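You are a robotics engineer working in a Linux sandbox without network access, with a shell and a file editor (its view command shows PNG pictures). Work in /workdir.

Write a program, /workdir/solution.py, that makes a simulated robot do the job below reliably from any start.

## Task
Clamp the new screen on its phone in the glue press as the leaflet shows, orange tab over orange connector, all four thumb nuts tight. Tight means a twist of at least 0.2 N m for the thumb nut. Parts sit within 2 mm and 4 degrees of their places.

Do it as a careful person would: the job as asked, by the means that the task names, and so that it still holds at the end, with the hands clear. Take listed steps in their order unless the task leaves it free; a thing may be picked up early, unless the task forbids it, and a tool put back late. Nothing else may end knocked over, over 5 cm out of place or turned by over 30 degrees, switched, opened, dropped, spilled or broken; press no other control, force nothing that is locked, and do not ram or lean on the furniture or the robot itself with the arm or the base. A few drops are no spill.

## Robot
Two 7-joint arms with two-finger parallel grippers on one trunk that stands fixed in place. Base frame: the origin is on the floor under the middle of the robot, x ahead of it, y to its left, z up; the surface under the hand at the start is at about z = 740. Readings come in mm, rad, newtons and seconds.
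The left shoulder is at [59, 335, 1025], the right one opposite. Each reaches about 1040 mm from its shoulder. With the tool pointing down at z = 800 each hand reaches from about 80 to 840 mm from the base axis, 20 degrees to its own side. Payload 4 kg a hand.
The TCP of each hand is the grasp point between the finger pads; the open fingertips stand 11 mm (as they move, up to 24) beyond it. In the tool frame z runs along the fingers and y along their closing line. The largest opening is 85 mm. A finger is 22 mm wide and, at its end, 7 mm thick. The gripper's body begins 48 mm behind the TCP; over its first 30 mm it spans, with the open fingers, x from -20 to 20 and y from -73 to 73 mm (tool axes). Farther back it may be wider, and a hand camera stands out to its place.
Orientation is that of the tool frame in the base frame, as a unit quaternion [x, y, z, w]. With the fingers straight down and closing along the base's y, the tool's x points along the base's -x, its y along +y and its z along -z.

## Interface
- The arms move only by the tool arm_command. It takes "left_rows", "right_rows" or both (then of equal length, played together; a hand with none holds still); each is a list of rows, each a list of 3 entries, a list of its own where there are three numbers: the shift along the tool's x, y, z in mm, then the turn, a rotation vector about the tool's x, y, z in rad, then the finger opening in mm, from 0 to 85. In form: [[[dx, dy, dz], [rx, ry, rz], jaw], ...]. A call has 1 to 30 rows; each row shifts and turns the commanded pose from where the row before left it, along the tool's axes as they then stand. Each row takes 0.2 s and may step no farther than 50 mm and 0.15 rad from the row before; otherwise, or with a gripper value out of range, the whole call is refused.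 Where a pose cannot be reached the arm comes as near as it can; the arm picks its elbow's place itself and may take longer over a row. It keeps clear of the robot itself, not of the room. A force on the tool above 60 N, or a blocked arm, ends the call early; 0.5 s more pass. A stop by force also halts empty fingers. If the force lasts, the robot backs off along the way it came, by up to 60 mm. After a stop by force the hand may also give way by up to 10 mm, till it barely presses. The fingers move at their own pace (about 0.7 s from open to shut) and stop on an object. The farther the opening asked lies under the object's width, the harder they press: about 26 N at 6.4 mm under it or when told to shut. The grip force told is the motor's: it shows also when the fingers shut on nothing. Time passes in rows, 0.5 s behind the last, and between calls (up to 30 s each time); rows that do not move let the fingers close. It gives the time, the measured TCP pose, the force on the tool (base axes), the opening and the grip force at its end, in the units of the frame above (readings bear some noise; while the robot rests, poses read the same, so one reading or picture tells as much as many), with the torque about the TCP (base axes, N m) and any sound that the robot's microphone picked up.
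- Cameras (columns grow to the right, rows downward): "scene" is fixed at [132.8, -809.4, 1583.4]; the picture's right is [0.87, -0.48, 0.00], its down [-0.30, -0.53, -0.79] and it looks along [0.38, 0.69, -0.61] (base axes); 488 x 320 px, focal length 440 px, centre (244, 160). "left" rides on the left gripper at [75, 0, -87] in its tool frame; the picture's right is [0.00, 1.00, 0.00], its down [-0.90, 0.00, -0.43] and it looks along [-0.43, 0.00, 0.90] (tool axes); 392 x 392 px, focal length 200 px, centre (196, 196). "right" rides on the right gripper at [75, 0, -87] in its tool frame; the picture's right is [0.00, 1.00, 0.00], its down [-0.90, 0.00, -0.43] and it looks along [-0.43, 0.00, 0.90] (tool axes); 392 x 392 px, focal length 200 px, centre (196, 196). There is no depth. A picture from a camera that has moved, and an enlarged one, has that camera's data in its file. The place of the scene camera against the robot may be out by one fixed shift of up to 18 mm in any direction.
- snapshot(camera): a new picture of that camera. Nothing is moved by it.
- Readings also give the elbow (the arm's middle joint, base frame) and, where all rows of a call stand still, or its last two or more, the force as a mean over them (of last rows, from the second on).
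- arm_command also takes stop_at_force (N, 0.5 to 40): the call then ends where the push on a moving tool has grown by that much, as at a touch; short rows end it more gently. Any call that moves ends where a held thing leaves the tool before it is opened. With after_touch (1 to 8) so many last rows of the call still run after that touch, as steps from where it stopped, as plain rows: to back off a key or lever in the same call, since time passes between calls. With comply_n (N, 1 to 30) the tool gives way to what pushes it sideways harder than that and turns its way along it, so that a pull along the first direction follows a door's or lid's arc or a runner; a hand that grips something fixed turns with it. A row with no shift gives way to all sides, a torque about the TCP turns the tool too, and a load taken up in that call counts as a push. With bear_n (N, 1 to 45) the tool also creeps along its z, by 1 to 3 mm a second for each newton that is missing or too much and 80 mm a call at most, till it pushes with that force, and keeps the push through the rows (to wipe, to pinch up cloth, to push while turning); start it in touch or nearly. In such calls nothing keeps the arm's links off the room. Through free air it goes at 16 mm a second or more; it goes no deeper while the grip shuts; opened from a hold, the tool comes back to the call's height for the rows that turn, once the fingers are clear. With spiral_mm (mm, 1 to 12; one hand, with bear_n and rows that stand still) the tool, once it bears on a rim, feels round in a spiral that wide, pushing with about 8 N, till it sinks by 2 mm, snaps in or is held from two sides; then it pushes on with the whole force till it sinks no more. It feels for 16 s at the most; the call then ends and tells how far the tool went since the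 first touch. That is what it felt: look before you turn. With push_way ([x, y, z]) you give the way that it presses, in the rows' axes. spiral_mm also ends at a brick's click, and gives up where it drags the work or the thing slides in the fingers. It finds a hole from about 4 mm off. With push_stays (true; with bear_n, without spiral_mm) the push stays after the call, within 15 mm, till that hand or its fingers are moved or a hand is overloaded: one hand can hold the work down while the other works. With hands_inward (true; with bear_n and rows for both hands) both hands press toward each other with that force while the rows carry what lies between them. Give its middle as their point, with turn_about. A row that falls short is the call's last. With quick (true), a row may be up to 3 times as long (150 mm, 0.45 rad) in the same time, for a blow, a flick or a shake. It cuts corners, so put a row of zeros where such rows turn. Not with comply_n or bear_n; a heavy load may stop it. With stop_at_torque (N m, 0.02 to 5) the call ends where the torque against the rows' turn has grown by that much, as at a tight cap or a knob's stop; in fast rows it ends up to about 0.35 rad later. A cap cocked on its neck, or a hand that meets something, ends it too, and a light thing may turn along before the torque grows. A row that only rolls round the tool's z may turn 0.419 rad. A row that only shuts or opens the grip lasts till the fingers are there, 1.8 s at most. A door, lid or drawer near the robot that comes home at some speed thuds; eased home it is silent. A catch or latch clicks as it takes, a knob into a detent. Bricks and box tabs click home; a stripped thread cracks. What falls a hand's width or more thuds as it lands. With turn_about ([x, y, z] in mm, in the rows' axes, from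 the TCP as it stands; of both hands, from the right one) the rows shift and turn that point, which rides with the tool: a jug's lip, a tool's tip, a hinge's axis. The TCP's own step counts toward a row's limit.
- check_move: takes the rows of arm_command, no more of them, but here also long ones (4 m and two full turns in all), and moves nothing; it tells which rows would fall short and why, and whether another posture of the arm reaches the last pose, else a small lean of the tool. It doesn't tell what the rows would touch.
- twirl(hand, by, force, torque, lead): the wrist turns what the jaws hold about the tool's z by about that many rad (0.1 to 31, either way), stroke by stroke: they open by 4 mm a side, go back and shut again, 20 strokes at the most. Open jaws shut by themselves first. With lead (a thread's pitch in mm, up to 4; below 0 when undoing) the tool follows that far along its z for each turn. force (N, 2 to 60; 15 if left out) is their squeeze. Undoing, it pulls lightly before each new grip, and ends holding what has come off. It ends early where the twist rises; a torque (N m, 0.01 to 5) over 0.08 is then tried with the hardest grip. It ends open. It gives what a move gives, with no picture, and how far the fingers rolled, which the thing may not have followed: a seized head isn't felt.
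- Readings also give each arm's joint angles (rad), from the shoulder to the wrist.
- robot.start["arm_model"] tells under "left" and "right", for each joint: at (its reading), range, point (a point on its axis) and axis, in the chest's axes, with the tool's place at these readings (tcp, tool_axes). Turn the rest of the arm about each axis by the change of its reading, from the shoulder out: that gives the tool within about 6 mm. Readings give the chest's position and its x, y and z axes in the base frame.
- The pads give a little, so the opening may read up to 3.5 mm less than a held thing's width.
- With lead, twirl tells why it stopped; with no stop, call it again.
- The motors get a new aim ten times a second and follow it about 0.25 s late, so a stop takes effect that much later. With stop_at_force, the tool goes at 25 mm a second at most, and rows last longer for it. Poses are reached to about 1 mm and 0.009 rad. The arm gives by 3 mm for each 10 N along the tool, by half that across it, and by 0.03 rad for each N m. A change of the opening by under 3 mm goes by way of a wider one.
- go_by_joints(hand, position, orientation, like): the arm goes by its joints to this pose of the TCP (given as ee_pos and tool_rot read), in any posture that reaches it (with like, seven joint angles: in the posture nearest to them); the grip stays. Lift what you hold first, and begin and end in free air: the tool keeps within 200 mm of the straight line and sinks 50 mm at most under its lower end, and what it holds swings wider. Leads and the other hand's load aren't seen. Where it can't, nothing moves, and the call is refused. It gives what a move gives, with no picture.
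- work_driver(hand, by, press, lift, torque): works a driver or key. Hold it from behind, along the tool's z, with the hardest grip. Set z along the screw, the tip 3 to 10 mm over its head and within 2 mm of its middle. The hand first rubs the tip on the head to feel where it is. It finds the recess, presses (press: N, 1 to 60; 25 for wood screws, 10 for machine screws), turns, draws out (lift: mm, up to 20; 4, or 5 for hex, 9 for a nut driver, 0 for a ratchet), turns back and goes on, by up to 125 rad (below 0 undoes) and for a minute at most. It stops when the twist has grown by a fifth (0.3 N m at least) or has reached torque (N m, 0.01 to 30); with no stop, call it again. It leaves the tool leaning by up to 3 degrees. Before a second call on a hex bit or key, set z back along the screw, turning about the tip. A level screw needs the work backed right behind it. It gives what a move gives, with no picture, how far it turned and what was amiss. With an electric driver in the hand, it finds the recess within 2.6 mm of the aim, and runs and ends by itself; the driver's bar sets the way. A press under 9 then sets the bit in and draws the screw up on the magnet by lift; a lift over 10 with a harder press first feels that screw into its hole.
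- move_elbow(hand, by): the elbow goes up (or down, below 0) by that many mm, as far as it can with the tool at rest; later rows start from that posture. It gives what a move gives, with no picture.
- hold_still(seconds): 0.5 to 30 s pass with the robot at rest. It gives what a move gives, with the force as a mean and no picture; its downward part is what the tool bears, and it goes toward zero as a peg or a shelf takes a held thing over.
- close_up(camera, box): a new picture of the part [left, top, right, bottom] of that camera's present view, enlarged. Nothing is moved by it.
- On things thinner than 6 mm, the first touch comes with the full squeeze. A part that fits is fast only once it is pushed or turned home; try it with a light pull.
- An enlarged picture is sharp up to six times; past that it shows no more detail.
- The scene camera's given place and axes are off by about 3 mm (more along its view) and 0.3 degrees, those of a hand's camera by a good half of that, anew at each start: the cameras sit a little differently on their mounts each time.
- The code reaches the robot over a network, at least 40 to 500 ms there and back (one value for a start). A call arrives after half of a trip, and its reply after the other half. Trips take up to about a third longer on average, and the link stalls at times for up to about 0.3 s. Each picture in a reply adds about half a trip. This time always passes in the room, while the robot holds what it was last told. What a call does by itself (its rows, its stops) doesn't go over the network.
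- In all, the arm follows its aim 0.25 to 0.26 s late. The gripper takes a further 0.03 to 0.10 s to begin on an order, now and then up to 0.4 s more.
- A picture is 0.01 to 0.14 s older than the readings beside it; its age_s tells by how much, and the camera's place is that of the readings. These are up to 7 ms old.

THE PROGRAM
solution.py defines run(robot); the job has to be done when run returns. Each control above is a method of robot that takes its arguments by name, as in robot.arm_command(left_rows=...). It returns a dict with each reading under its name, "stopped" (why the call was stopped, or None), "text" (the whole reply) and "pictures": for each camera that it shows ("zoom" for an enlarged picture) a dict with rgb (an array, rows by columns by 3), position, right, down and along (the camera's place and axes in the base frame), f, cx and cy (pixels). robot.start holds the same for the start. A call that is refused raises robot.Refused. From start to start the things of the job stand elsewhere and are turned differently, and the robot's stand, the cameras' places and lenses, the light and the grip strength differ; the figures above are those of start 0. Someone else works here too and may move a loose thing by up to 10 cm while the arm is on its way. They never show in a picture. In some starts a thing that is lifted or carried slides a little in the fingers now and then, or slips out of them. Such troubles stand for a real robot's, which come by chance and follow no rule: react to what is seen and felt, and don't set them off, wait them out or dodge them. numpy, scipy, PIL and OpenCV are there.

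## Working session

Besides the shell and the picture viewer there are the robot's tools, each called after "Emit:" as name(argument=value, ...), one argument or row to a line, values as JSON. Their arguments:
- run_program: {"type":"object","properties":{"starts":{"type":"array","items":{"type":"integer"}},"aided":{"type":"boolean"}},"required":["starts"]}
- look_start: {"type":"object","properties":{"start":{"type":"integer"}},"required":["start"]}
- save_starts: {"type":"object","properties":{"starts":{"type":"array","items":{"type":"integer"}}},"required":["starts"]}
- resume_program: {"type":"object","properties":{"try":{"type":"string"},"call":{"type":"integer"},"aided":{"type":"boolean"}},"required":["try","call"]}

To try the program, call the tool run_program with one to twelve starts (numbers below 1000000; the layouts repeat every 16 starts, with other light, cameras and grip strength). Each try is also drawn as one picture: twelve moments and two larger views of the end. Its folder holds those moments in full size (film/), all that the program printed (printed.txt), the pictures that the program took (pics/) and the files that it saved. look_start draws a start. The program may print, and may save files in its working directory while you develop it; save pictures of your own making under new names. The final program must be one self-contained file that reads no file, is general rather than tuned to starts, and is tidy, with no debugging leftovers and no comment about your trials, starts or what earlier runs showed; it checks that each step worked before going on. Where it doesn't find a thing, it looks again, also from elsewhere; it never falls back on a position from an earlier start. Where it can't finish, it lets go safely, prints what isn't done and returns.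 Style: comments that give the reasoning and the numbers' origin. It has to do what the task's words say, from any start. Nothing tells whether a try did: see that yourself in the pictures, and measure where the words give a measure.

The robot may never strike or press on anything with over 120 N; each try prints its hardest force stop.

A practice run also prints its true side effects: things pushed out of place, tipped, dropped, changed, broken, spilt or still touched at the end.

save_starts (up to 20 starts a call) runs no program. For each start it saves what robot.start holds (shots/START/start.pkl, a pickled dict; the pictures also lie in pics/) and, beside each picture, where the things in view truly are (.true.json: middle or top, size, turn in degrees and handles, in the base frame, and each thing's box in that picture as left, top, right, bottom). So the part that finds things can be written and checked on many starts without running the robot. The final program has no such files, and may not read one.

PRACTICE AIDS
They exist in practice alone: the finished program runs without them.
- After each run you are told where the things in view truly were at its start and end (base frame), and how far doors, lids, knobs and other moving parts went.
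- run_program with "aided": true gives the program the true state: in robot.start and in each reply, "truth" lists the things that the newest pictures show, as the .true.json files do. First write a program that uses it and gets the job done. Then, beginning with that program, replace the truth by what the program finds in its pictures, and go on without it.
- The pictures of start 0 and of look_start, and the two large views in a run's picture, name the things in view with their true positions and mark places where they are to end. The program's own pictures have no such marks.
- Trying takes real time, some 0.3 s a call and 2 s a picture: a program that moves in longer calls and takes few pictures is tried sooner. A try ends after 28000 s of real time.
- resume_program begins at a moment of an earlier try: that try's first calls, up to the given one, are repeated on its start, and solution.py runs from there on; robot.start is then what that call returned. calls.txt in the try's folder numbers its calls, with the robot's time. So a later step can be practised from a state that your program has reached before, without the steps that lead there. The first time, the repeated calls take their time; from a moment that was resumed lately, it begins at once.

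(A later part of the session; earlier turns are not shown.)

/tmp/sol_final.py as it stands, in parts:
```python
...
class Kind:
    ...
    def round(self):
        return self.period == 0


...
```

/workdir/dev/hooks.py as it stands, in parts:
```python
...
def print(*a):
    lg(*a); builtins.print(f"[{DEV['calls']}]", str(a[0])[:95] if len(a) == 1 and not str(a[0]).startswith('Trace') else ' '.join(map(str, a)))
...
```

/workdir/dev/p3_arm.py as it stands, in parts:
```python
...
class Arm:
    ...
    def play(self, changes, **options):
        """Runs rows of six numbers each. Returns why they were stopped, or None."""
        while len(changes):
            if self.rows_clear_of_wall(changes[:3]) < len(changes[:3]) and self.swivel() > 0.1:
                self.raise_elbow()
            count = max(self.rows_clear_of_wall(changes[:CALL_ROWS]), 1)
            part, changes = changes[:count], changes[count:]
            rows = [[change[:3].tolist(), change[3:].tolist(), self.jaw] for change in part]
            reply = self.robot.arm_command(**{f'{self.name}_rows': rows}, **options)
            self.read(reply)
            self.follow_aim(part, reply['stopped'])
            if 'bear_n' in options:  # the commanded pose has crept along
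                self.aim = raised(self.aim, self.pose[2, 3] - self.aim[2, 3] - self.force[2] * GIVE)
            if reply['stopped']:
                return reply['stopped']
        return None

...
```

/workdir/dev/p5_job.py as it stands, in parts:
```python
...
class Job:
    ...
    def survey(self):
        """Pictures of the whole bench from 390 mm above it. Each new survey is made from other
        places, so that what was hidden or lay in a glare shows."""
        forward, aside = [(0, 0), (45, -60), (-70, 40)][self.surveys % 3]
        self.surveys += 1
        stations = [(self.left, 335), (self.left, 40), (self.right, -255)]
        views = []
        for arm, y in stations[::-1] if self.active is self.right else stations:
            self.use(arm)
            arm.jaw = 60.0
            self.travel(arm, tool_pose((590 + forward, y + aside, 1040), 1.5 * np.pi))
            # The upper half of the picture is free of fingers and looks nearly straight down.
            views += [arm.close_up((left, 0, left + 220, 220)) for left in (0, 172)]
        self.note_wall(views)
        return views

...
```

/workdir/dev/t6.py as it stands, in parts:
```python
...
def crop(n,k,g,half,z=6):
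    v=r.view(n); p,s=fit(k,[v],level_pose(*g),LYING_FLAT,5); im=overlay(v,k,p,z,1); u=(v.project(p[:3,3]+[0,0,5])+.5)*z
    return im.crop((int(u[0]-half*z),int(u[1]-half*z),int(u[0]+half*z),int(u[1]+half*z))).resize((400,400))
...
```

View /workdir/pics/nuts_030.png

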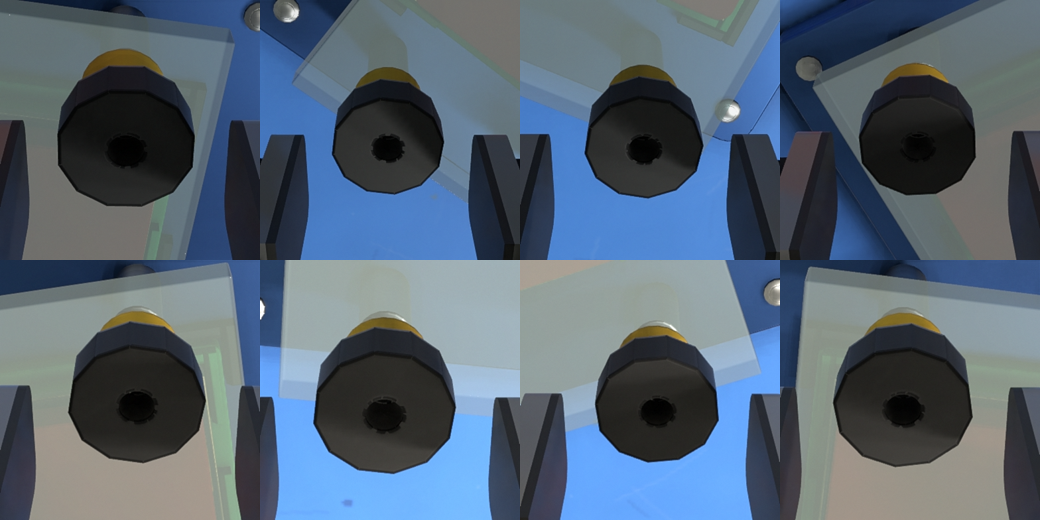

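Emit:
run_program(
  starts=[122,123,124,125,126,127,128,129,130,131,132,133],
)

```text
start 122: the program ran to its end; ended at 1416 s after 788 calls; force stops 0; side effects: none; picture: runs/031_start122/film.png
truly, at the start (base frame, mm): phone mould middle [737.0, 320.0, 751.0], turned 179.0 degrees; open phone middle [631.0, 283.0, 757.0], turned -91.0 degrees; replacement screen middle [541.0, 284.0, 754.0], turned -91.0 degrees; pressure pad middle [522.0, 107.0, 744.0], turned 77.0 degrees; press plate middle [694.0, -197.0, 756.0], turned 76.0 degrees; rubber buffer middle [557.0, -103.0, 745.0], turned 115.0 degrees; rubber buffer middle [584.0, -144.0, 745.0], turned 131.0 degrees; rubber buffer middle [439.0, -262.0, 745.0], turned 127.0 degrees; rubber buffer middle [429.0, -221.0, 745.0], turned -146.0 degrees; thumb nut middle [531.0, -242.0, 747.0], turned -13.0 degrees; thumb nut middle [494.0, -42.0, 747.0], turned -86.0 degrees; thumb nut middle [582.0, -284.0, 747.0], turned 73.0 degrees; thumb nut middle [684.0, -71.0, 747.0], turned 13.0 degrees; screen parts board middle [631.0, 283.0, 746.0], turned -91.0 degrees; loan phone middle [678.0, -475.0, 814.0], turned -90.0 degrees; loan phone middle [726.0, -475.0, 814.0], turned -90.0 degrees
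truly, at the end (base frame, mm): phone mould middle [625.0, 50.0, 757.0], turned 90.0 degrees; open phone middle [625.0, 50.0, 762.0], turned -90.0 degrees; replacement screen middle [626.0, 50.0, 766.0], turned -90.0 degrees; pressure pad middle [625.0, 50.0, 772.0], turned -90.0 degrees; press plate middle [626.0, 50.0, 793.0], turned 90.0 degrees; rubber buffer middle [672.0, 94.0, 790.0], turned 48.0 degrees; rubber buffer middle [579.0, 93.0, 790.0], turned 152.0 degrees; thumb nut middle [672.0, 6.0, 802.0], turned 83.0 degrees; thumb nut middle [672.0, 94.0, 802.0], turned 25.0 degrees; thumb nut middle [578.0, 94.0, 802.0], turned 174.0 degrees; thumb nut middle [578.0, 6.0, 802.0], turned 100.0 degrees; screen parts board middle [631.0, 283.0, 746.0], turned -91.0 degrees; loan phone middle [678.0, -475.0, 814.0], turned -90.0 degrees; loan phone middle [726.0, -475.0, 814.0], turned -90.0 degrees; charging adapter middle [690.0, -630.0, 752.0], turned -90.0 degrees
The screen is clamped on its phone, with all four thumb nuts tight.

start 123: the program ran to its end; ended at 1449 s after 754 calls; force stops 0; side effects: ld phone holder was pushed out of place; picture: runs/031_start123/film.png
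truly, at the start (base frame, mm): phone mould middle [689.0, 293.0, 751.0], turned 84.0 degrees; open phone middle [581.0, 307.0, 757.0], turned -82.0 degrees; replacement screen middle [492.0, 295.0, 754.0], turned -82.0 degrees; pressure pad middle [487.0, -15.0, 744.0], turned -37.0 degrees; press plate middle [667.0, -181.0, 756.0], turned -96.0 degrees; rubber buffer middle [506.0, -295.0, 745.0], turned -6.0 degrees; rubber buffer middle [550.0, 143.0, 745.0], turned -99.0 degrees; rubber buffer middle [741.0, 1.0, 745.0], turned 16.0 degrees; rubber buffer middle [458.0, -203.0, 745.0], turned 164.0 degrees; thumb nut middle [434.0, 155.0, 747.0], turned 176.0 degrees; thumb nut middle [725.0, -295.0, 747.0], turned -147.0 degrees; thumb nut middle [536.0, -236.0, 747.0], turned -136.0 degrees; thumb nut middle [560.0, -167.0, 747.0], turned 2.0 degrees; screen parts board middle [581.0, 307.0, 746.0], turned -82.0 degrees
truly, at the end (base frame, mm): phone mould middle [625.0, 50.0, 757.0], turned 90.0 degrees; open phone middle [625.0, 50.0, 762.0], turned -90.0 degrees; replacement screen middle [625.0, 50.0, 766.0], turned -90.0 degrees; pressure pad middle [626.0, 51.0, 772.0], turned -90.0 degrees; press plate middle [625.0, 51.0, 793.0], turned -90.0 degrees; rubber buffer middle [671.0, 94.0, 790.0], turned -89.0 degrees; rubber buffer middle [577.0, 6.0, 790.0], turned 7.0 degrees; thumb nut middle [672.0, 94.0, 802.0], turned -126.0 degrees; thumb nut middle [672.0, 6.0, 802.0], turned -33.0 degrees; thumb nut middle [578.0, 94.0, 802.0], turned 78.0 degrees; thumb nut middle [578.0, 6.0, 802.0], turned -145.0 degrees; screen parts board middle [581.0, 307.0, 746.0], turned -82.0 degrees
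put the phone into the mould: the left arm was stopped in row 1 (left hand): the held thing left the tool; the commanded pose is now the measured one
put the phone into the mould: there is no room behind the phone
lay the screen on the phone: the left arm was stopped in row 3 (left hand): the held thing left the tool; the commanded pose is now the measured one
The screen is clamped on its phone, with all four thumb nuts tight.

start 124: the program ran to its end; ended at 1240 s after 765 calls; force stops 0; side effects: none; picture: runs/031_start124/film.png
truly, at the start (base frame, mm): phone mould middle [722.0, 374.0, 751.0], turned -138.0 degrees; open phone middle [626.0, 304.0, 757.0], turned -70.0 degrees; replacement screen middle [542.0, 273.0, 754.0], turned -70.0 degrees; pressure pad middle [745.0, -72.0, 744.0], turned 95.0 degrees; press plate middle [801.0, -253.0, 756.0], turned -11.0 degrees; rubber buffer middle [491.0, -75.0, 745.0], turned 0.0 degrees; rubber buffer middle [558.0, -72.0, 745.0], turned 58.0 degrees; rubber buffer middle [508.0, 28.0, 745.0], turned -29.0 degrees; rubber buffer middle [673.0, -90.0, 745.0], turned 47.0 degrees; thumb nut middle [590.0, -188.0, 747.0], turned -69.0 degrees; thumb nut middle [583.0, 50.0, 747.0], turned -111.0 degrees; thumb nut middle [771.0, 33.0, 747.0], turned -104.0 degrees; thumb nut middle [532.0, -120.0, 747.0], turned 98.0 degrees; screen parts board middle [626.0, 304.0, 746.0], turned -70.0 degrees
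truly, at the end (base frame, mm): phone mould middle [675.0, 100.0, 757.0], turned -90.0 degrees; open phone middle [675.0, 100.0, 762.0], turned -90.0 degrees; replacement screen middle [674.0, 100.0, 766.0], turned -90.0 degrees; pressure pad middle [675.0, 100.0, 772.0], turned 90.0 degrees; press plate middle [676.0, 101.0, 793.0], turned 90.0 degrees; rubber buffer middle [721.0, 56.0, 790.0], turned 29.0 degrees; rubber buffer middle [627.0, 144.0, 790.0], turned 92.0 degrees; rubber buffer middle [721.0, 144.0, 790.0], turned 75.0 degrees; rubber buffer middle [628.0, 55.0, 790.0], turned 55.0 degrees; thumb nut middle [628.0, 144.0, 802.0], turned 39.0 degrees; thumb nut middle [722.0, 144.0, 802.0], turned -16.0 degrees; thumb nut middle [628.0, 56.0, 802.0], turned 12.0 degrees; thumb nut middle [722.0, 56.0, 802.0], turned -113.0 degrees; screen parts board middle [626.0, 304.0, 746.0], turned -70.0 degrees; loan phone middle [728.0, -425.0, 814.0], turned -90.0 degrees
The screen is clamped on its phone, with all four thumb nuts tight.

start 125: the program ran to its end; ended at 1198 s after 710 calls; force stops 0; side effects: none; picture: runs/031_start125/film.png
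truly, at the start (base frame, mm): phone mould middle [619.0, 405.0, 750.0], turned -46.0 degrees; open phone middle [504.0, 316.0, 757.0], turned -93.0 degrees; replacement screen middle [414.0, 320.0, 754.0], turned -93.0 degrees; pressure pad middle [387.0, -54.0, 744.0], turned -137.0 degrees; press plate middle [590.0, -137.0, 756.0], turned 76.0 degrees; rubber buffer middle [344.0, 58.0, 745.0], turned -68.0 degrees; rubber buffer middle [534.0, -268.0, 745.0], turned 19.0 degrees; rubber buffer middle [481.0, -92.0, 745.0], turned -34.0 degrees; rubber buffer middle [443.0, -304.0, 745.0], turned -164.0 degrees; thumb nut middle [353.0, -224.0, 747.0], turned 105.0 degrees; thumb nut middle [390.0, -273.0, 747.0], turned 81.0 degrees; thumb nut middle [476.0, -241.0, 747.0], turned 37.0 degrees; thumb nut middle [417.0, -196.0, 747.0], turned -116.0 degrees; loan phone middle [578.0, -475.0, 814.0], turned -90.0 degrees; loan phone middle [626.0, -475.0, 814.0], turned -90.0 degrees; screen parts board middle [504.0, 316.0, 746.0], turned -93.0 degrees
truly, at the end (base frame, mm): phone mould middle [525.0, 50.0, 757.0], turned -90.0 degrees; open phone middle [525.0, 50.0, 762.0], turned -90.0 degrees; replacement screen middle [526.0, 51.0, 766.0], turned -90.0 degrees; pressure pad middle [525.0, 49.0, 772.0], turned -90.0 degrees; press plate middle [525.0, 50.0, 793.0], turned 90.0 degrees; rubber buffer middle [477.0, 94.0, 790.0], turned -110.0 degrees; rubber buffer middle [573.0, 94.0, 790.0], turned 26.0 degrees; rubber buffer middle [571.0, 5.0, 790.0], turned -31.0 degrees; thumb nut middle [572.0, 6.0, 802.0], turned -152.0 degrees; thumb nut middle [478.0, 94.0, 802.0], turned 148.0 degrees; thumb nut middle [572.0, 94.0, 802.0], turned 141.0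 degrees; thumb nut middle [478.0, 6.0, 802.0], turned 101.0 degrees; screen parts board middle [504.0, 316.0, 746.0], turned -93.0 degrees; phone holder middle [650.0, -475.0, 757.0], turned -90.0 degrees
The screen is clamped on its phone, with all four thumb nuts tight.

start 126: the program ran to its end; ended at 1588 s after 798 calls; force stops 0; side effects: none; picture: runs/031_start126/film.png
truly, at the start (base frame, mm): phone mould middle [746.0, 389.0, 749.0], turned 22.0 degrees; open phone middle [601.0, 307.0, 757.0], turned -83.0 degrees; replacement screen middle [511.0, 297.0, 754.0], turned -83.0 degrees; pressure pad middle [736.0, 53.0, 744.0], turned 87.0 degrees; press plate middle [680.0, -162.0, 756.0], turned 80.0 degrees; rubber buffer middle [480.0, -137.0, 745.0], turned -121.0 degrees; rubber buffer middle [433.0, 64.0, 745.0], turned -35.0 degrees; rubber buffer middle [440.0, -181.0, 745.0], turned 46.0 degrees; rubber buffer middle [438.0, -326.0, 745.0], turned -2.0 degrees; thumb nut middle [602.0, 170.0, 747.0], turned 134.0 degrees; thumb nut middle [494.0, 21.0, 747.0], turned -39.0 degrees; thumb nut middle [496.0, -78.0, 747.0], turned -37.0 degrees; thumb nut middle [603.0, -306.0, 747.0], turned 142.0 degrees; screen parts board middle [601.0, 307.0, 746.0], turned -83.0 degrees
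truly, at the end (base frame, mm): phone mould middle [625.0, 50.0, 757.0], turned -90.0 degrees; open phone middle [626.0, 50.0, 762.0], turned -90.0 degrees; replacement screen middle [626.0, 49.0, 766.0], turned -90.0 degrees; pressure pad middle [625.0, 50.0, 772.0], turned 90.0 degrees; press plate middle [625.0, 50.0, 793.0], turned 90.0 degrees; rubber buffer middle [672.0, 93.0, 790.0], turned -112.0 degrees; rubber buffer middle [579.0, 94.0, 790.0], turned -90.0 degrees; thumb nut middle [672.0, 94.0, 802.0], turned -153.0 degrees; thumb nut middle [578.0, 94.0, 802.0], turned 55.0 degrees; thumb nut middle [672.0, 6.0, 802.0], turned 57.0 degrees; thumb nut middle [578.0, 6.0, 802.0], turned -119.0 degrees; screen parts board middle [601.0, 307.0, 746.0], turned -83.0 degrees; loan phone middle [678.0, -475.0, 814.0], turned -90.0 degrees; loan phone middle [726.0, -475.0, 814.0], turned -90.0 degrees
The screen is clamped on its phone, with all four thumb nuts tight.

start 127: the program ran to its end; ended at 1188 s after 719 calls; force stops 0; side effects: none; picture: runs/031_start127/film.png
truly, at the start (base frame, mm): phone mould middle [764.0, 362.0, 751.0], turned 113.0 degrees; open phone middle [635.0, 360.0, 757.0], turned -87.0 degrees; replacement screen middle [545.0, 355.0, 754.0], turned -87.0 degrees; pressure pad middle [531.0, 52.0, 744.0], turned -106.0 degrees; press plate middle [749.0, -123.0, 756.0], turned -75.0 degrees; rubber buffer middle [816.0, 56.0, 745.0], turned 11.0 degrees; rubber buffer middle [520.0, 198.0, 745.0], turned 12.0 degrees; rubber buffer middle [624.0, -31.0, 745.0], turned 93.0 degrees; rubber buffer middle [488.0, -152.0, 745.0], turned 151.0 degrees; thumb nut middle [469.0, 194.0, 747.0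], turned 115.0 degrees; thumb nut middle [683.0, -252.0, 747.0], turned -162.0 degrees; thumb nut middle [616.0, -74.0, 747.0], turned 72.0 degrees; thumb nut middle [592.0, -243.0, 747.0], turned -128.0 degrees; screen parts board middle [635.0, 360.0, 746.0], turned -87.0 degrees
truly, at the end (base frame, mm): phone mould middle [675.0, 100.0, 757.0], turned 90.0 degrees; open phone middle [675.0, 100.0, 762.0], turned -90.0 degrees; replacement screen middle [675.0, 100.0, 766.0], turned -90.0 degrees; pressure pad middle [675.0, 99.0, 772.0], turned -90.0 degrees; press plate middle [676.0, 100.0, 793.0], turned -90.0 degrees; rubber buffer middle [628.0, 56.0, 790.0], turned 43.0 degrees; rubber buffer middle [723.0, 144.0, 790.0], turned 25.0 degrees; rubber buffer middle [722.0, 56.0, 790.0], turned 98.0 degrees; thumb nut middle [722.0, 144.0, 802.0], turned 165.0 degrees; screen parts board middle [635.0, 360.0, 746.0], turned -87.0 degrees; loan phone middle [728.0, -425.0, 814.0], turned -90.0 degrees
set the nuts on the studs: the thumb nut has been moved
The screen is clamped on its phone, with all four thumb nuts tight.

start 128: the program ran to its end; ended at 1506 s after 765 calls; force stops 0; side effects: none; picture: runs/031_start128/film.png
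truly, at the start (base frame, mm): phone mould middle [782.0, 179.0, 748.0], turned -89.0 degrees; open phone middle [640.0, 315.0, 757.0], turned -90.0 degrees; replacement screen middle [550.0, 316.0, 754.0], turned -90.0 degrees; pressure pad middle [549.0, 129.0, 744.0], turned 171.0 degrees; press plate middle [683.0, -119.0, 756.0], turned -100.0 degrees; rubber buffer middle [592.0, -8.0, 745.0], turned -31.0 degrees; rubber buffer middle [546.0, 4.0, 745.0], turned 49.0 degrees; rubber buffer middle [646.0, -223.0, 745.0], turned 11.0 degrees; rubber buffer middle [541.0, 57.0, 745.0], turned 112.0 degrees; thumb nut middle [477.0, 202.0, 747.0], turned 96.0 degrees; thumb nut middle [641.0, 201.0, 747.0], turned -168.0 degrees; thumb nut middle [487.0, -241.0, 747.0], turned 176.0 degrees; thumb nut middle [671.0, -5.0, 747.0], turned -110.0 degrees; screen parts board middle [640.0, 315.0, 746.0], turned -90.0 degrees; loan phone middle [728.0, -425.0, 814.0], turned -90.0 degrees; loan phone middle [776.0, -425.0, 814.0], turned -90.0 degrees
truly, at the end (base frame, mm): phone mould middle [675.0, 100.0, 757.0], turned -90.0 degrees; open phone middle [676.0, 100.0, 762.0], turned -90.0 degrees; replacement screen middle [676.0, 99.0, 766.0], turned -90.0 degrees; pressure pad middle [676.0, 99.0, 772.0], turned 90.0 degrees; press plate middle [676.0, 100.0, 793.0], turned -90.0 degrees; rubber buffer middle [628.0, 145.0, 790.0], turned -20.0 degrees; rubber buffer middle [722.0, 57.0, 790.0], turned 54.0 degrees; rubber buffer middle [722.0, 144.0, 790.0], turned 129.0 degrees; thumb nut middle [722.0, 144.0, 802.0], turned 175.0 degrees; thumb nut middle [628.0, 144.0, 802.0], turned 3.0 degrees; thumb nut middle [628.0, 56.0, 802.0], turned -132.0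 degrees; thumb nut middle [722.0, 56.0, 802.0], turned 51.0 degrees; screen parts board middle [640.0, 315.0, 746.0], turned -90.0 degrees; loan phone middle [728.0, -425.0, 814.0], turned -90.0 degrees
put the mould into the press: the left arm was stopped in row 1 (left hand): the held thing left the tool; the commanded pose is now the measured one
The screen is clamped on its phone, with all four thumb nuts tight.

start 129: the program ran to its end; ended at 1291 s after 783 calls; force stops 0; side effects: none; picture: runs/031_start129/film.png
truly, at the start (base frame, mm): phone mould middle [702.0, 378.0, 751.0], turned 98.0 degrees; open phone middle [582.0, 383.0, 757.0], turned -81.0 degrees; replacement screen middle [493.0, 369.0, 754.0], turned -81.0 degrees; pressure pad middle [481.0, 99.0, 744.0], turned -24.0 degrees; press plate middle [679.0, -14.0, 756.0], turned 94.0 degrees; rubber buffer middle [453.0, 212.0, 745.0], turned 87.0 degrees; rubber buffer middle [557.0, -171.0, 745.0], turned 116.0 degrees; rubber buffer middle [715.0, -140.0, 745.0], turned 29.0 degrees; rubber buffer middle [605.0, -129.0, 745.0], turned 14.0 degrees; thumb nut middle [478.0, -189.0, 747.0], turned 26.0 degrees; thumb nut middle [714.0, 178.0, 747.0], turned -127.0 degrees; thumb nut middle [557.0, -103.0, 747.0], turned -16.0 degrees; thumb nut middle [490.0, -91.0, 747.0], turned -177.0 degrees; screen parts board middle [582.0, 383.0, 746.0], turned -81.0 degrees; loan phone middle [678.0, -375.0, 814.0], turned -90.0 degrees
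truly, at the end (base frame, mm): phone mould middle [625.0, 150.0, 757.0], turned 90.0 degrees; open phone middle [625.0, 150.0, 762.0], turned -90.0 degrees; replacement screen middle [625.0, 150.0, 766.0], turned -90.0 degrees; pressure pad middle [625.0, 151.0, 772.0], turned -90.0 degrees; press plate middle [625.0, 150.0, 793.0], turned 90.0 degrees; rubber buffer middle [673.0, 194.0, 790.0], turned 99.0 degrees; rubber buffer middle [578.0, 193.0, 790.0], turned 147.0 degrees; rubber buffer middle [578.0, 105.0, 790.0], turned -6.0 degrees; rubber buffer middle [671.0, 106.0, 790.0], turned 45.0 degrees; thumb nut middle [578.0, 106.0, 802.0], turned 138.0 degrees; thumb nut middle [672.0, 194.0, 802.0], turned 74.0 degrees; thumb nut middle [578.0, 194.0, 802.0], turned 95.0 degrees; thumb nut middle [672.0, 106.0, 802.0], turned -72.0 degrees; screen parts board middle [582.0, 383.0, 746.0], turned -81.0 degrees; loan phone middle [678.0, -375.0, 814.0], turned -90.0 degrees; charging adapter middle [690.0, -530.0, 752.0], turned -90.0 degrees
lay the screen on the phone: the left arm was stopped in row 2 (left hand): the held thing left the tool; the commanded pose is now the measured one
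The screen is clamped on its phone, with all four thumb nuts tight.

start 130: the program ran to its end; ended at 1538 s after 759 calls; force stops 0; side effects: none; picture: runs/031_start130/film.png
truly, at the start (base frame, mm): phone mould middle [538.0, 186.0, 745.0], turned 161.0 degrees; open phone middle [653.0, 343.0, 757.0], turned -99.0 degrees; replacement screen middle [564.0, 357.0, 754.0], turned -99.0 degrees; pressure pad middle [497.0, 66.0, 744.0], turned 77.0 degrees; press plate middle [737.0, -134.0, 756.0], turned -61.0 degrees; rubber buffer middle [787.0, 72.0, 745.0], turned 71.0 degrees; rubber buffer middle [503.0, -152.0, 745.0], turned 96.0 degrees; rubber buffer middle [587.0, -72.0, 745.0], turned 147.0 degrees; rubber buffer middle [599.0, -205.0, 745.0], turned 146.0 degrees; thumb nut middle [770.0, 117.0, 747.0], turned 91.0 degrees; thumb nut middle [607.0, 0.0, 747.0], turned 136.0 degrees; thumb nut middle [503.0, -103.0, 747.0], turned 35.0 degrees; thumb nut middle [608.0, -131.0, 747.0], turned -92.0 degrees; screen parts board middle [653.0, 343.0, 746.0], turned -99.0 degrees; loan phone middle [728.0, -425.0, 814.0], turned -90.0 degrees
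truly, at the end (base frame, mm): phone mould middle [675.0, 100.0, 757.0], turned 90.0 degrees; open phone middle [675.0, 100.0, 762.0], turned -90.0 degrees; replacement screen middle [675.0, 100.0, 766.0], turned -90.0 degrees; pressure pad middle [675.0, 99.0, 772.0], turned 90.0 degrees; press plate middle [675.0, 100.0, 793.0], turned -90.0 degrees; rubber buffer middle [722.0, 144.0, 790.0], turned 178.0 degrees; thumb nut middle [628.0, 56.0, 802.0], turned 173.0 degrees; thumb nut middle [722.0, 144.0, 802.0], turned 165.0 degrees; thumb nut middle [722.0, 56.0, 802.0], turned 126.0 degrees; thumb nut middle [628.0, 144.0, 802.0], turned 22.0 degrees; screen parts board middle [653.0, 343.0, 746.0], turned -99.0 degrees; loan phone middle [728.0, -425.0, 814.0], turned -90.0 degrees
The screen is clamped on its phone, with all four thumb nuts tight.

start 131: the program ran to its end; ended at 1417 s after 830 calls; force stops 0; side effects: none; picture: runs/031_start131/film.png
truly, at the start (base frame, mm): phone mould middle [698.0, 438.0, 750.0], turned -176.0 degrees; open phone middle [557.0, 364.0, 757.0], turned -95.0 degrees; replacement screen middle [467.0, 372.0, 754.0], turned -95.0 degrees; pressure pad middle [493.0, 178.0, 744.0], turned -132.0 degrees; press plate middle [723.0, -200.0, 756.0], turned -69.0 degrees; rubber buffer middle [531.0, -52.0, 745.0], turned -17.0 degrees; rubber buffer middle [698.0, 190.0, 745.0], turned -103.0 degrees; rubber buffer middle [437.0, -216.0, 745.0], turned 77.0 degrees; rubber buffer middle [614.0, -39.0, 745.0], turned -69.0 degrees; thumb nut middle [733.0, 77.0, 747.0], turned -4.0 degrees; thumb nut middle [701.0, -22.0, 747.0], turned -49.0 degrees; thumb nut middle [584.0, -121.0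, 747.0], turned -145.0 degrees; thumb nut middle [538.0, -176.0, 747.0], turned -47.0 degrees; screen parts board middle [557.0, 364.0, 746.0], turned -95.0 degrees; loan phone middle [678.0, -425.0, 814.0], turned -90.0 degrees; loan phone middle [726.0, -425.0, 814.0], turned -90.0 degrees
truly, at the end (base frame, mm): phone mould middle [625.0, 100.0, 757.0], turned 90.0 degrees; open phone middle [626.0, 99.0, 762.0], turned -90.0 degrees; replacement screen middle [626.0, 99.0, 766.0], turned -90.0 degrees; pressure pad middle [626.0, 100.0, 772.0], turned -90.0 degrees; press plate middle [626.0, 101.0, 793.0], turned -90.0 degrees; rubber buffer middle [672.0, 57.0, 790.0], turned 1.0 degrees; rubber buffer middle [579.0, 144.0, 790.0], turned 28.0 degrees; rubber buffer middle [672.0, 144.0, 790.0], turned -10.0 degrees; thumb nut middle [578.0, 144.0, 802.0], turned -110.0 degrees; thumb nut middle [578.0, 56.0, 802.0], turned 160.0 degrees; thumb nut middle [672.0, 144.0, 802.0], turned -45.0 degrees; thumb nut middle [672.0, 56.0, 802.0], turned 17.0 degrees; screen parts board middle [557.0, 364.0, 746.0], turned -95.0 degrees; loan phone middle [678.0, -425.0, 814.0], turned -90.0 degrees; loan phone middle [726.0, -425.0, 814.0], turned -90.0 degrees; charging adapter middle [690.0, -580.0, 752.0], turned -90.0 degrees
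lay the screen on the phone: the screen is not in the fingers
The screen is clamped on its phone, with all four thumb nuts tight.

start 132: the program ran to its end; ended at 1553 s after 777 calls; force stops 0; side effects: none; picture: runs/031_start132/film.png
truly, at the start (base frame, mm): phone mould middle [678.0, 367.0, 750.0], turned -105.0 degrees; open phone middle [595.0, 254.0, 757.0], turned -75.0 degrees; replacement screen middle [508.0, 230.0, 754.0], turned -75.0 degrees; pressure pad middle [448.0, -70.0, 744.0], turned 92.0 degrees; press plate middle [617.0, -174.0, 756.0], turned -89.0 degrees; rubber buffer middle [449.0, -216.0, 745.0], turned -180.0 degrees; rubber buffer middle [723.0, -179.0, 745.0], turned 147.0 degrees; rubber buffer middle [477.0, 30.0, 745.0], turned 31.0 degrees; rubber buffer middle [704.0, 38.0, 745.0], turned -74.0 degrees; thumb nut middle [728.0, 83.0, 747.0], turned -121.0 degrees; thumb nut middle [469.0, -281.0, 747.0], turned -111.0 degrees; thumb nut middle [512.0, -26.0, 747.0], turned -167.0 degrees; thumb nut middle [522.0, -288.0, 747.0], turned -157.0 degrees; screen parts board middle [595.0, 254.0, 746.0], turned -75.0 degrees; loan phone middle [678.0, -475.0, 814.0], turned -90.0 degrees; loan phone middle [726.0, -475.0, 814.0], turned -90.0 degrees
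truly, at the end (base frame, mm): phone mould middle [625.0, 50.0, 757.0], turned 90.0 degrees; open phone middle [625.0, 50.0, 762.0], turned -90.0 degrees; replacement screen middle [625.0, 50.0, 766.0], turned -90.0 degrees; pressure pad middle [626.0, 50.0, 772.0], turned 90.0 degrees; press plate middle [626.0, 49.0, 793.0], turned -90.0 degrees; rubber buffer middle [578.0, 6.0, 790.0], turned -147.0 degrees; rubber buffer middle [672.0, 5.0, 790.0], turned 178.0 degrees; rubber buffer middle [672.0, 93.0, 790.0], turned 25.0 degrees; thumb nut middle [672.0, 6.0, 802.0], turned 95.0 degrees; thumb nut middle [578.0, 6.0, 802.0], turned -56.0 degrees; thumb nut middle [672.0, 94.0, 802.0], turned -77.0 degrees; thumb nut middle [578.0, 94.0, 802.0], turned -93.0 degrees; screen parts board middle [595.0, 254.0, 746.0], turned -75.0 degrees; loan phone middle [678.0, -475.0, 814.0], turned -90.0 degrees; loan phone middle [726.0, -475.0, 814.0], turned -90.0 degrees; charging adapter middle [690.0, -630.0, 752.0], turned -90.0 degrees
put the mould into the press: the mould has been moved
put the mould into the press: the mould is not in the fingers
The screen is clamped on its phone, with all four thumb nuts tight.

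start 133: the program ran to its end; ended at 1555 s after 961 calls; force stops 0; side effects: none; picture: runs/031_start133/film.png
truly, at the start (base frame, mm): phone mould middle [770.0, 280.0, 751.0], turned -114.0 degrees; open phone middle [668.0, 286.0, 757.0], turned -79.0 degrees; replacement screen middle [580.0, 268.0, 754.0], turned -79.0 degrees; pressure pad middle [600.0, -16.0, 744.0], turned 69.0 degrees; press plate middle [668.0, -163.0, 756.0], turned -94.0 degrees; rubber buffer middle [811.0, 60.0, 745.0], turned -70.0 degrees; rubber buffer middle [574.0, -212.0, 745.0], turned -81.0 degrees; rubber buffer middle [608.0, 125.0, 745.0], turned -24.0 degrees; rubber buffer middle [527.0, -193.0, 745.0], turned -35.0 degrees; thumb nut middle [775.0, -211.0, 747.0], turned -156.0 degrees; thumb nut middle [554.0, -110.0, 747.0], turned -58.0 degrees; thumb nut middle [560.0, -256.0, 747.0], turned 23.0 degrees; thumb nut middle [672.0, -299.0, 747.0], turned 100.0 degrees; screen parts board middle [668.0, 286.0, 746.0], turned -79.0 degrees
truly, at the end (base frame, mm): phone mould middle [725.0, 50.0, 757.0], turned -90.0 degrees; open phone middle [725.0, 50.0, 762.0], turned -90.0 degrees; replacement screen middle [725.0, 50.0, 766.0], turned -90.0 degrees; pressure pad middle [725.0, 50.0, 772.0], turned 90.0 degrees; press plate middle [726.0, 49.0, 793.0], turned -90.0 degrees; rubber buffer middle [772.0, 5.0, 790.0], turned -16.0 degrees; rubber buffer middle [678.0, 93.0, 790.0], turned -65.0 degrees; rubber buffer middle [772.0, 94.0, 790.0], turned -30.0 degrees; rubber buffer middle [679.0, 6.0, 790.0], turned -38.0 degrees; thumb nut middle [772.0, 6.0, 802.0], turned -157.0 degrees; thumb nut middle [772.0, 94.0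, 802.0], turned 78.0 degrees; thumb nut middle [678.0, 6.0, 802.0], turned 118.0 degrees; thumb nut middle [678.0, 94.0, 802.0], turned -19.0 degrees; screen parts board middle [668.0, 286.0, 746.0], turned -79.0 degrees
lay the screen on the phone: the left arm was stopped in row 5 (left hand): the held thing left the tool; the commanded pose is now the measured one
put the buffers on the studs: the rubber buffer has been moved
set the nuts on the studs: the right arm was stopped in row 5 (right hand): the held thing left the tool; the commanded pose is now the measured one
The screen is clamped on its phone, with all four thumb nuts tight.
```

View /workdir/runs/031_start123/film.png

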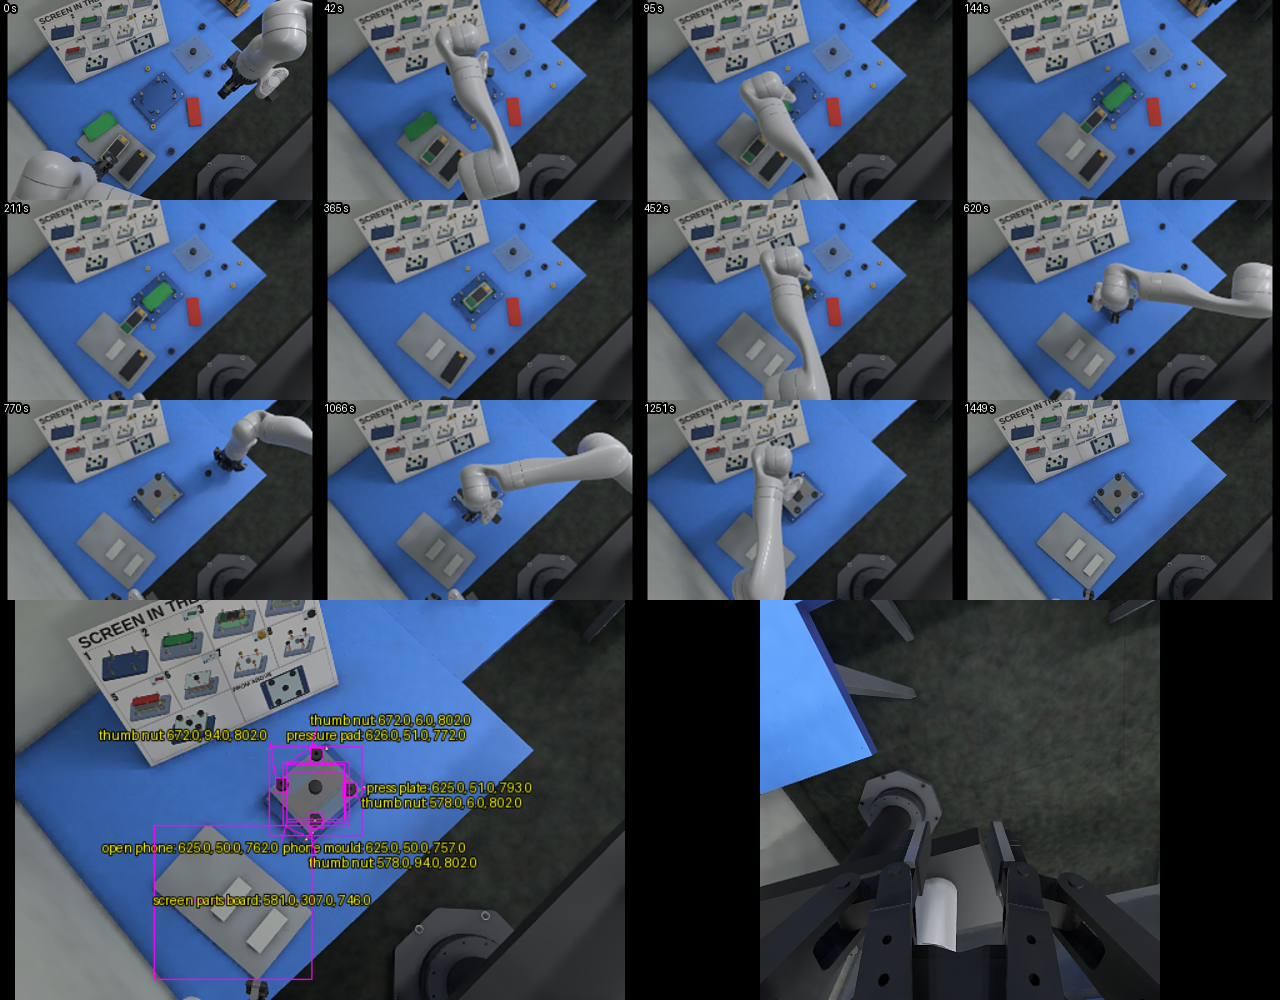

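```bash
cd /workdir; cat runs/031_start123/printed.txt; ls runs/031_start123/film; ls runs/031_start123/pics | grep png | tr '\n' ' '; grep -rl "pushed out" runs/*/printed.txt | head
```

```text
put the phone into the mould: the left arm was stopped in row 1 (left hand): the held thing left the tool; the commanded pose is now the measured one
put the phone into the mould: there is no room behind the phone
lay the screen on the phone: the left arm was stopped in row 3 (left hand): the held thing left the tool; the commanded pose is now the measured one
The screen is clamped on its phone, with all four thumb nuts tight.
00_0s.png
01_42s.png
02_95s.png
03_144s.png
04_211s.png
05_365s.png
06_452s.png
07_620s.png
08_770s.png
09_1066s.png
10_1251s.png
11_1449s.png
000_left.png 000_right.png 000_scene.png 004_zoom.png 005_zoom.png 007_zoom.png 008_zoom.png 012_zoom.png 013_zoom.png 016_zoom.png 018_zoom.png 021_zoom.png 025_zoom.png 027_zoom.png 030_zoom.png 038_zoom.png 041_zoom.png 048_zoom.png 050_zoom.png 060_zoom.png 063_zoom.png 066_zoom.png 077_zoom.png 078_zoom.png 080_zoom.png 081_zoom.png 085_zoom.png 086_zoom.png 090_zoom.png 092_zoom.png 095_zoom.png 103_zoom.png 104_zoom.png 108_zoom.png 109_zoom.png 111_zoom.png 112_zoom.png 115_zoom.png 117_zoom.png 119_zoom.png 122_zoom.png 124_zoom.png 134_zoom.png 136_zoom.png 142_zoom.png 145_zoom.png 148_zoom.png 162_zoom.png 163_zoom.png 165_zoom.png 166_zoom.png 169_zoom.png 170_zoom.png 174_zoom.png 176_zoom.png 178_zoom.png 181_zoom.png 185_zoom.png 197_zoom.png 199_zoom.png 201_zoom.png 218_zoom.png 236_zoom.png 239_zoom.png 247_zoom.png 249_zoom.png 258_zoom.png 263_zoom.png 265_zoom.png 273_zoom.png 275_zoom.png 283_zoom.png 288_zoom.png 290_zoom.png 297_zoom.png 299_zoom.png 308_zoom.png 312_zoom.png 314_zoom.png 319_zoom.png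 321_zoom.png 333_zoom.png 336_zoom.png 338_zoom.png 344_zoom.png 346_zoom.png 352_zoom.png 358_zoom.png 361_zoom.png 363_zoom.png 371_zoom.png 373_zoom.png 384_zoom.png 388_zoom.png 391_zoom.png 397_zoom.png 399_zoom.png 414_zoom.png 419_zoom.png 426_zoom.png 428_zoom.png 438_zoom.png 441_zoom.png 449_zoom.png 451_zoom.png 466_zoom.png 470_zoom.png 475_zoom.png 477_zoom.png 528_zoom.png 580_zoom.png 621_zoom.png 675_zoom.png 
```

```bash
cd /workdir; python3 - <<'E'
from PIL import Image
import glob,json,numpy as np
r='runs/031_start123'
fs=[f'{r}/film/{n}.png' for n in ('02_95s','03_144s','04_211s')]
ims=[Image.open(f).convert('RGB') for f in fs]; print(ims[0].size)
W=Image.new('RGB',(1200,660))
for i,im in enumerate(ims): W.paste(im.crop((288,0,488,130)).resize((400,260),Image.LANCZOS),(400*i,0))
for i,n in enumerate((12,13,85,86,103,104,169,170)):
    W.paste(Image.open(f'{r}/pics/{n:03d}_zoom.png').convert('RGB').resize((300,200)),(300*(i%4),260+200*(i//4)))
W.save('pics/s123.png')
for f in sorted(glob.glob(r+'/pics/*.json'))[:62]:
    j=json.load(open(f)); print(f[-13:-5],np.round(j['position']),np.round(j['along'],2),end=' | ')
E
echo; sed -n '66,125p' runs/031_start123/calls.txt | tr '\n' ';' | sed 's/arm_command/a/g; s/close_up/c/g'
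```

```text
(640, 400)
000_left [ 438.  358. 1163.] [ 0.43 -0.   -0.9 ] | 00_right [ 374.  -95. 1130.] [ 0.43 -0.   -0.9 ] | 00_scene [ 429.  222. 1775.] [ 0.17 -0.15 -0.97] | 004_zoom [ 589.  410. 1126.] [-0.   -0.43 -0.9 ] | 005_zoom [ 589.  410. 1126.] [ 0.   -0.43 -0.9 ] | 007_zoom [ 587.  115. 1127.] [-0.   -0.43 -0.9 ] | 008_zoom [ 588.  115. 1127.] [ 0.   -0.43 -0.9 ] | 012_zoom [ 590. -177. 1128.] [-0.   -0.43 -0.9 ] | 013_zoom [ 590. -177. 1128.] [-0.   -0.43 -0.9 ] | 016_zoom [615.  90. 980.] [ 0.35 -0.26 -0.9 ] | 018_zoom [649.  66. 953.] [-0.36 -0.22 -0.9 ] | 021_zoom [654.  24. 968.] [-0.08  0.43 -0.9 ] | 025_zoom [654.  72. 981.] [-0.07 -0.42 -0.9 ] | 027_zoom [650.  34. 952.] [-0.38  0.21 -0.9 ] | 030_zoom [619.  10. 968.] [ 0.32  0.29 -0.9 ] | 038_zoom [682. 219. 946.] [ 0.04  0.43 -0.9 ] | 041_zoom [680. 217. 869.] [ 0.05  0.43 -0.9 ] | 048_zoom [623. -27. 925.] [ 0.    0.43 -0.9 ] | 050_zoom [625. -28. 868.] [ 0.    0.43 -0.9 ] | 060_zoom [624. -26. 878.] [ 0.    0.43 -0.9 ] | 063_zoom [590. 233. 946.] [-0.06  0.42 -0.9 ] | 066_zoom [590. 232. 874.] [-0.06  0.42 -0.9 ] | 077_zoom [ 633.  348. 1126.] [ 0.   -0.43 -0.9 ] | 078_zoom [ 633.  349. 1126.] [ 0.   -0.43 -0.9 ] | 080_zoom [ 630.   57. 1122.] [ 0.04 -0.46 -0.89] | 081_zoom [ 630.   58. 1122.] [ 0.04 -0.46 -0.89] | 085_zoom [ 636. -240. 1127.] [ 0.   -0.43 -0.9 ] | 086_zoom [ 636. -240. 1127.] [-0.   -0.43 -0.9 ] | 090_zoom [ 656.   75. 1002.] [-0.08 -0.43 -0.9 ] | 092_zoom [650.  34. 975.] [-0.37  0.21 -0.9 ] | 095_zoom [619.  10. 989.] [ 0.32  0.29 -0.9 ] | 103_zoom [ 520. -140. 1126.] [-0.   -0.43 -0.9 ] | 104_zoom [ 520. -140. 1126.] [-0.   -0.43 -0.9 ] | 108_zoom [ 518.  154. 1129.] [ 0.01 -0.43 -0.9 ] | 109_zoom [ 519.  155. 1129.] [ 0.01 -0.43 -0.9 ] | 111_zoom [ 523.  451. 1129.] [-0.   -0.43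 -0.9 ] | 112_zoom [ 523.  450. 1129.] [-0.   -0.43 -0.9 ] | 115_zoom [ 654.   74. 1004.] [-0.07 -0.42 -0.9 ] | 117_zoom [650.  35. 973.] [-0.38  0.21 -0.9 ] | 119_zoom [618.   9. 988.] [ 0.32  0.29 -0.9 ] | 122_zoom [624. 115. 952.] [-0.06  0.38 -0.92] | 124_zoom [621. 118. 876.] [-0.03  0.37 -0.93] | 134_zoom [626. -25. 926.] [-0.    0.43 -0.9 ] | 136_zoom [624. -25. 876.] [ 0.    0.42 -0.91] | 142_zoom [624. -24. 885.] [ 0.    0.43 -0.9 ] | 145_zoom [502. 218. 947.] [-0.06  0.43 -0.9 ] | 148_zoom [502. 218. 868.] [-0.06  0.43 -0.9 ] | 162_zoom [ 587.  411. 1127.] [ 0.01 -0.43 -0.9 ] | 163_zoom [ 587.  411. 1127.] [ 0.01 -0.43 -0.9 ] | 165_zoom [ 588.  115. 1129.] [ 0.   -0.43 -0.9 ] | 166_zoom [ 588.  115. 1129.] [ 0.   -0.43 -0.9 ] | 169_zoom [ 588. -178. 1127.] [ 0.   -0.43 -0.9 ] | 170_zoom [ 588. -179. 1127.] [ 0.   -0.43 -0.9 ] | 174_zoom [ 652.   77. 1005.] [-0.07 -0.42 -0.9 ] | 176_zoom [649.  33. 974.] [-0.37  0.21 -0.9 ] | 178_zoom [617.  10. 988.] [ 0.32  0.29 -0.9 ] | 181_zoom [521. 228. 940.] [-0.2   0.47 -0.86] | 185_zoom [502. 224. 867.] [-0.09  0.42 -0.9 ] | 197_zoom [625.  45. 924.] [ 0.    0.43 -0.9 ] | 199_zoom [624. -26. 923.] [ 0.01  0.43 -0.91] | 201_zoom [622. -26. 890.] [ 0.01  0.42 -0.91] | 218_zoom [624. -25. 888.] [ 0.    0.43 -0.9 ] | 
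66 134.4 s c;67 138.0 s a;68 144.3 s a;69 144.5 s c;70 144.8 s c;71 177.3 s a;72 180.3 s a;73 180.4 s c;74 184.1 s a;75 184.2 s c;76 188.0 s a;77 188.2 s c;78 193.9 s a;79 198.3 s a;80 200.5 s a;81 201.7 s a;82 203.1 s a;83 207.2 s a;84 207.4 s c;85 207.7 s c;86 210.8 s a;87 216.4 s a;88 216.6 s c;89 216.9 s c;90 219.1 s a;91 219.3 s c;92 219.5 s c;93 253.1 s a;94 253.2 s c;95 256.9 s a;96 257.1 s c;97 261.4 s a;98 261.6 s c;99 269.9 s a;100 270.1 s c;101 274.3 s a;102 274.5 s c;103 276.8 s a;104 277.8 s a;105 278.6 s a;106 279.5 s a;107 280.8 s a;108 281.9 s a;109 283.0 s a;110 284.3 s a;111 284.5 s c;112 287.6 s a;113 287.8 s c;114 288.9 s a;115 290.4 s a;116 292.2 s a;117 293.3 s a;118 294.2 s a;119 294.4 s c;120 296.3 s a;121 299.2 s a;122 299.4 s c;123 304.0 s a;124 304.2 s c;125 306.3 s a;
```

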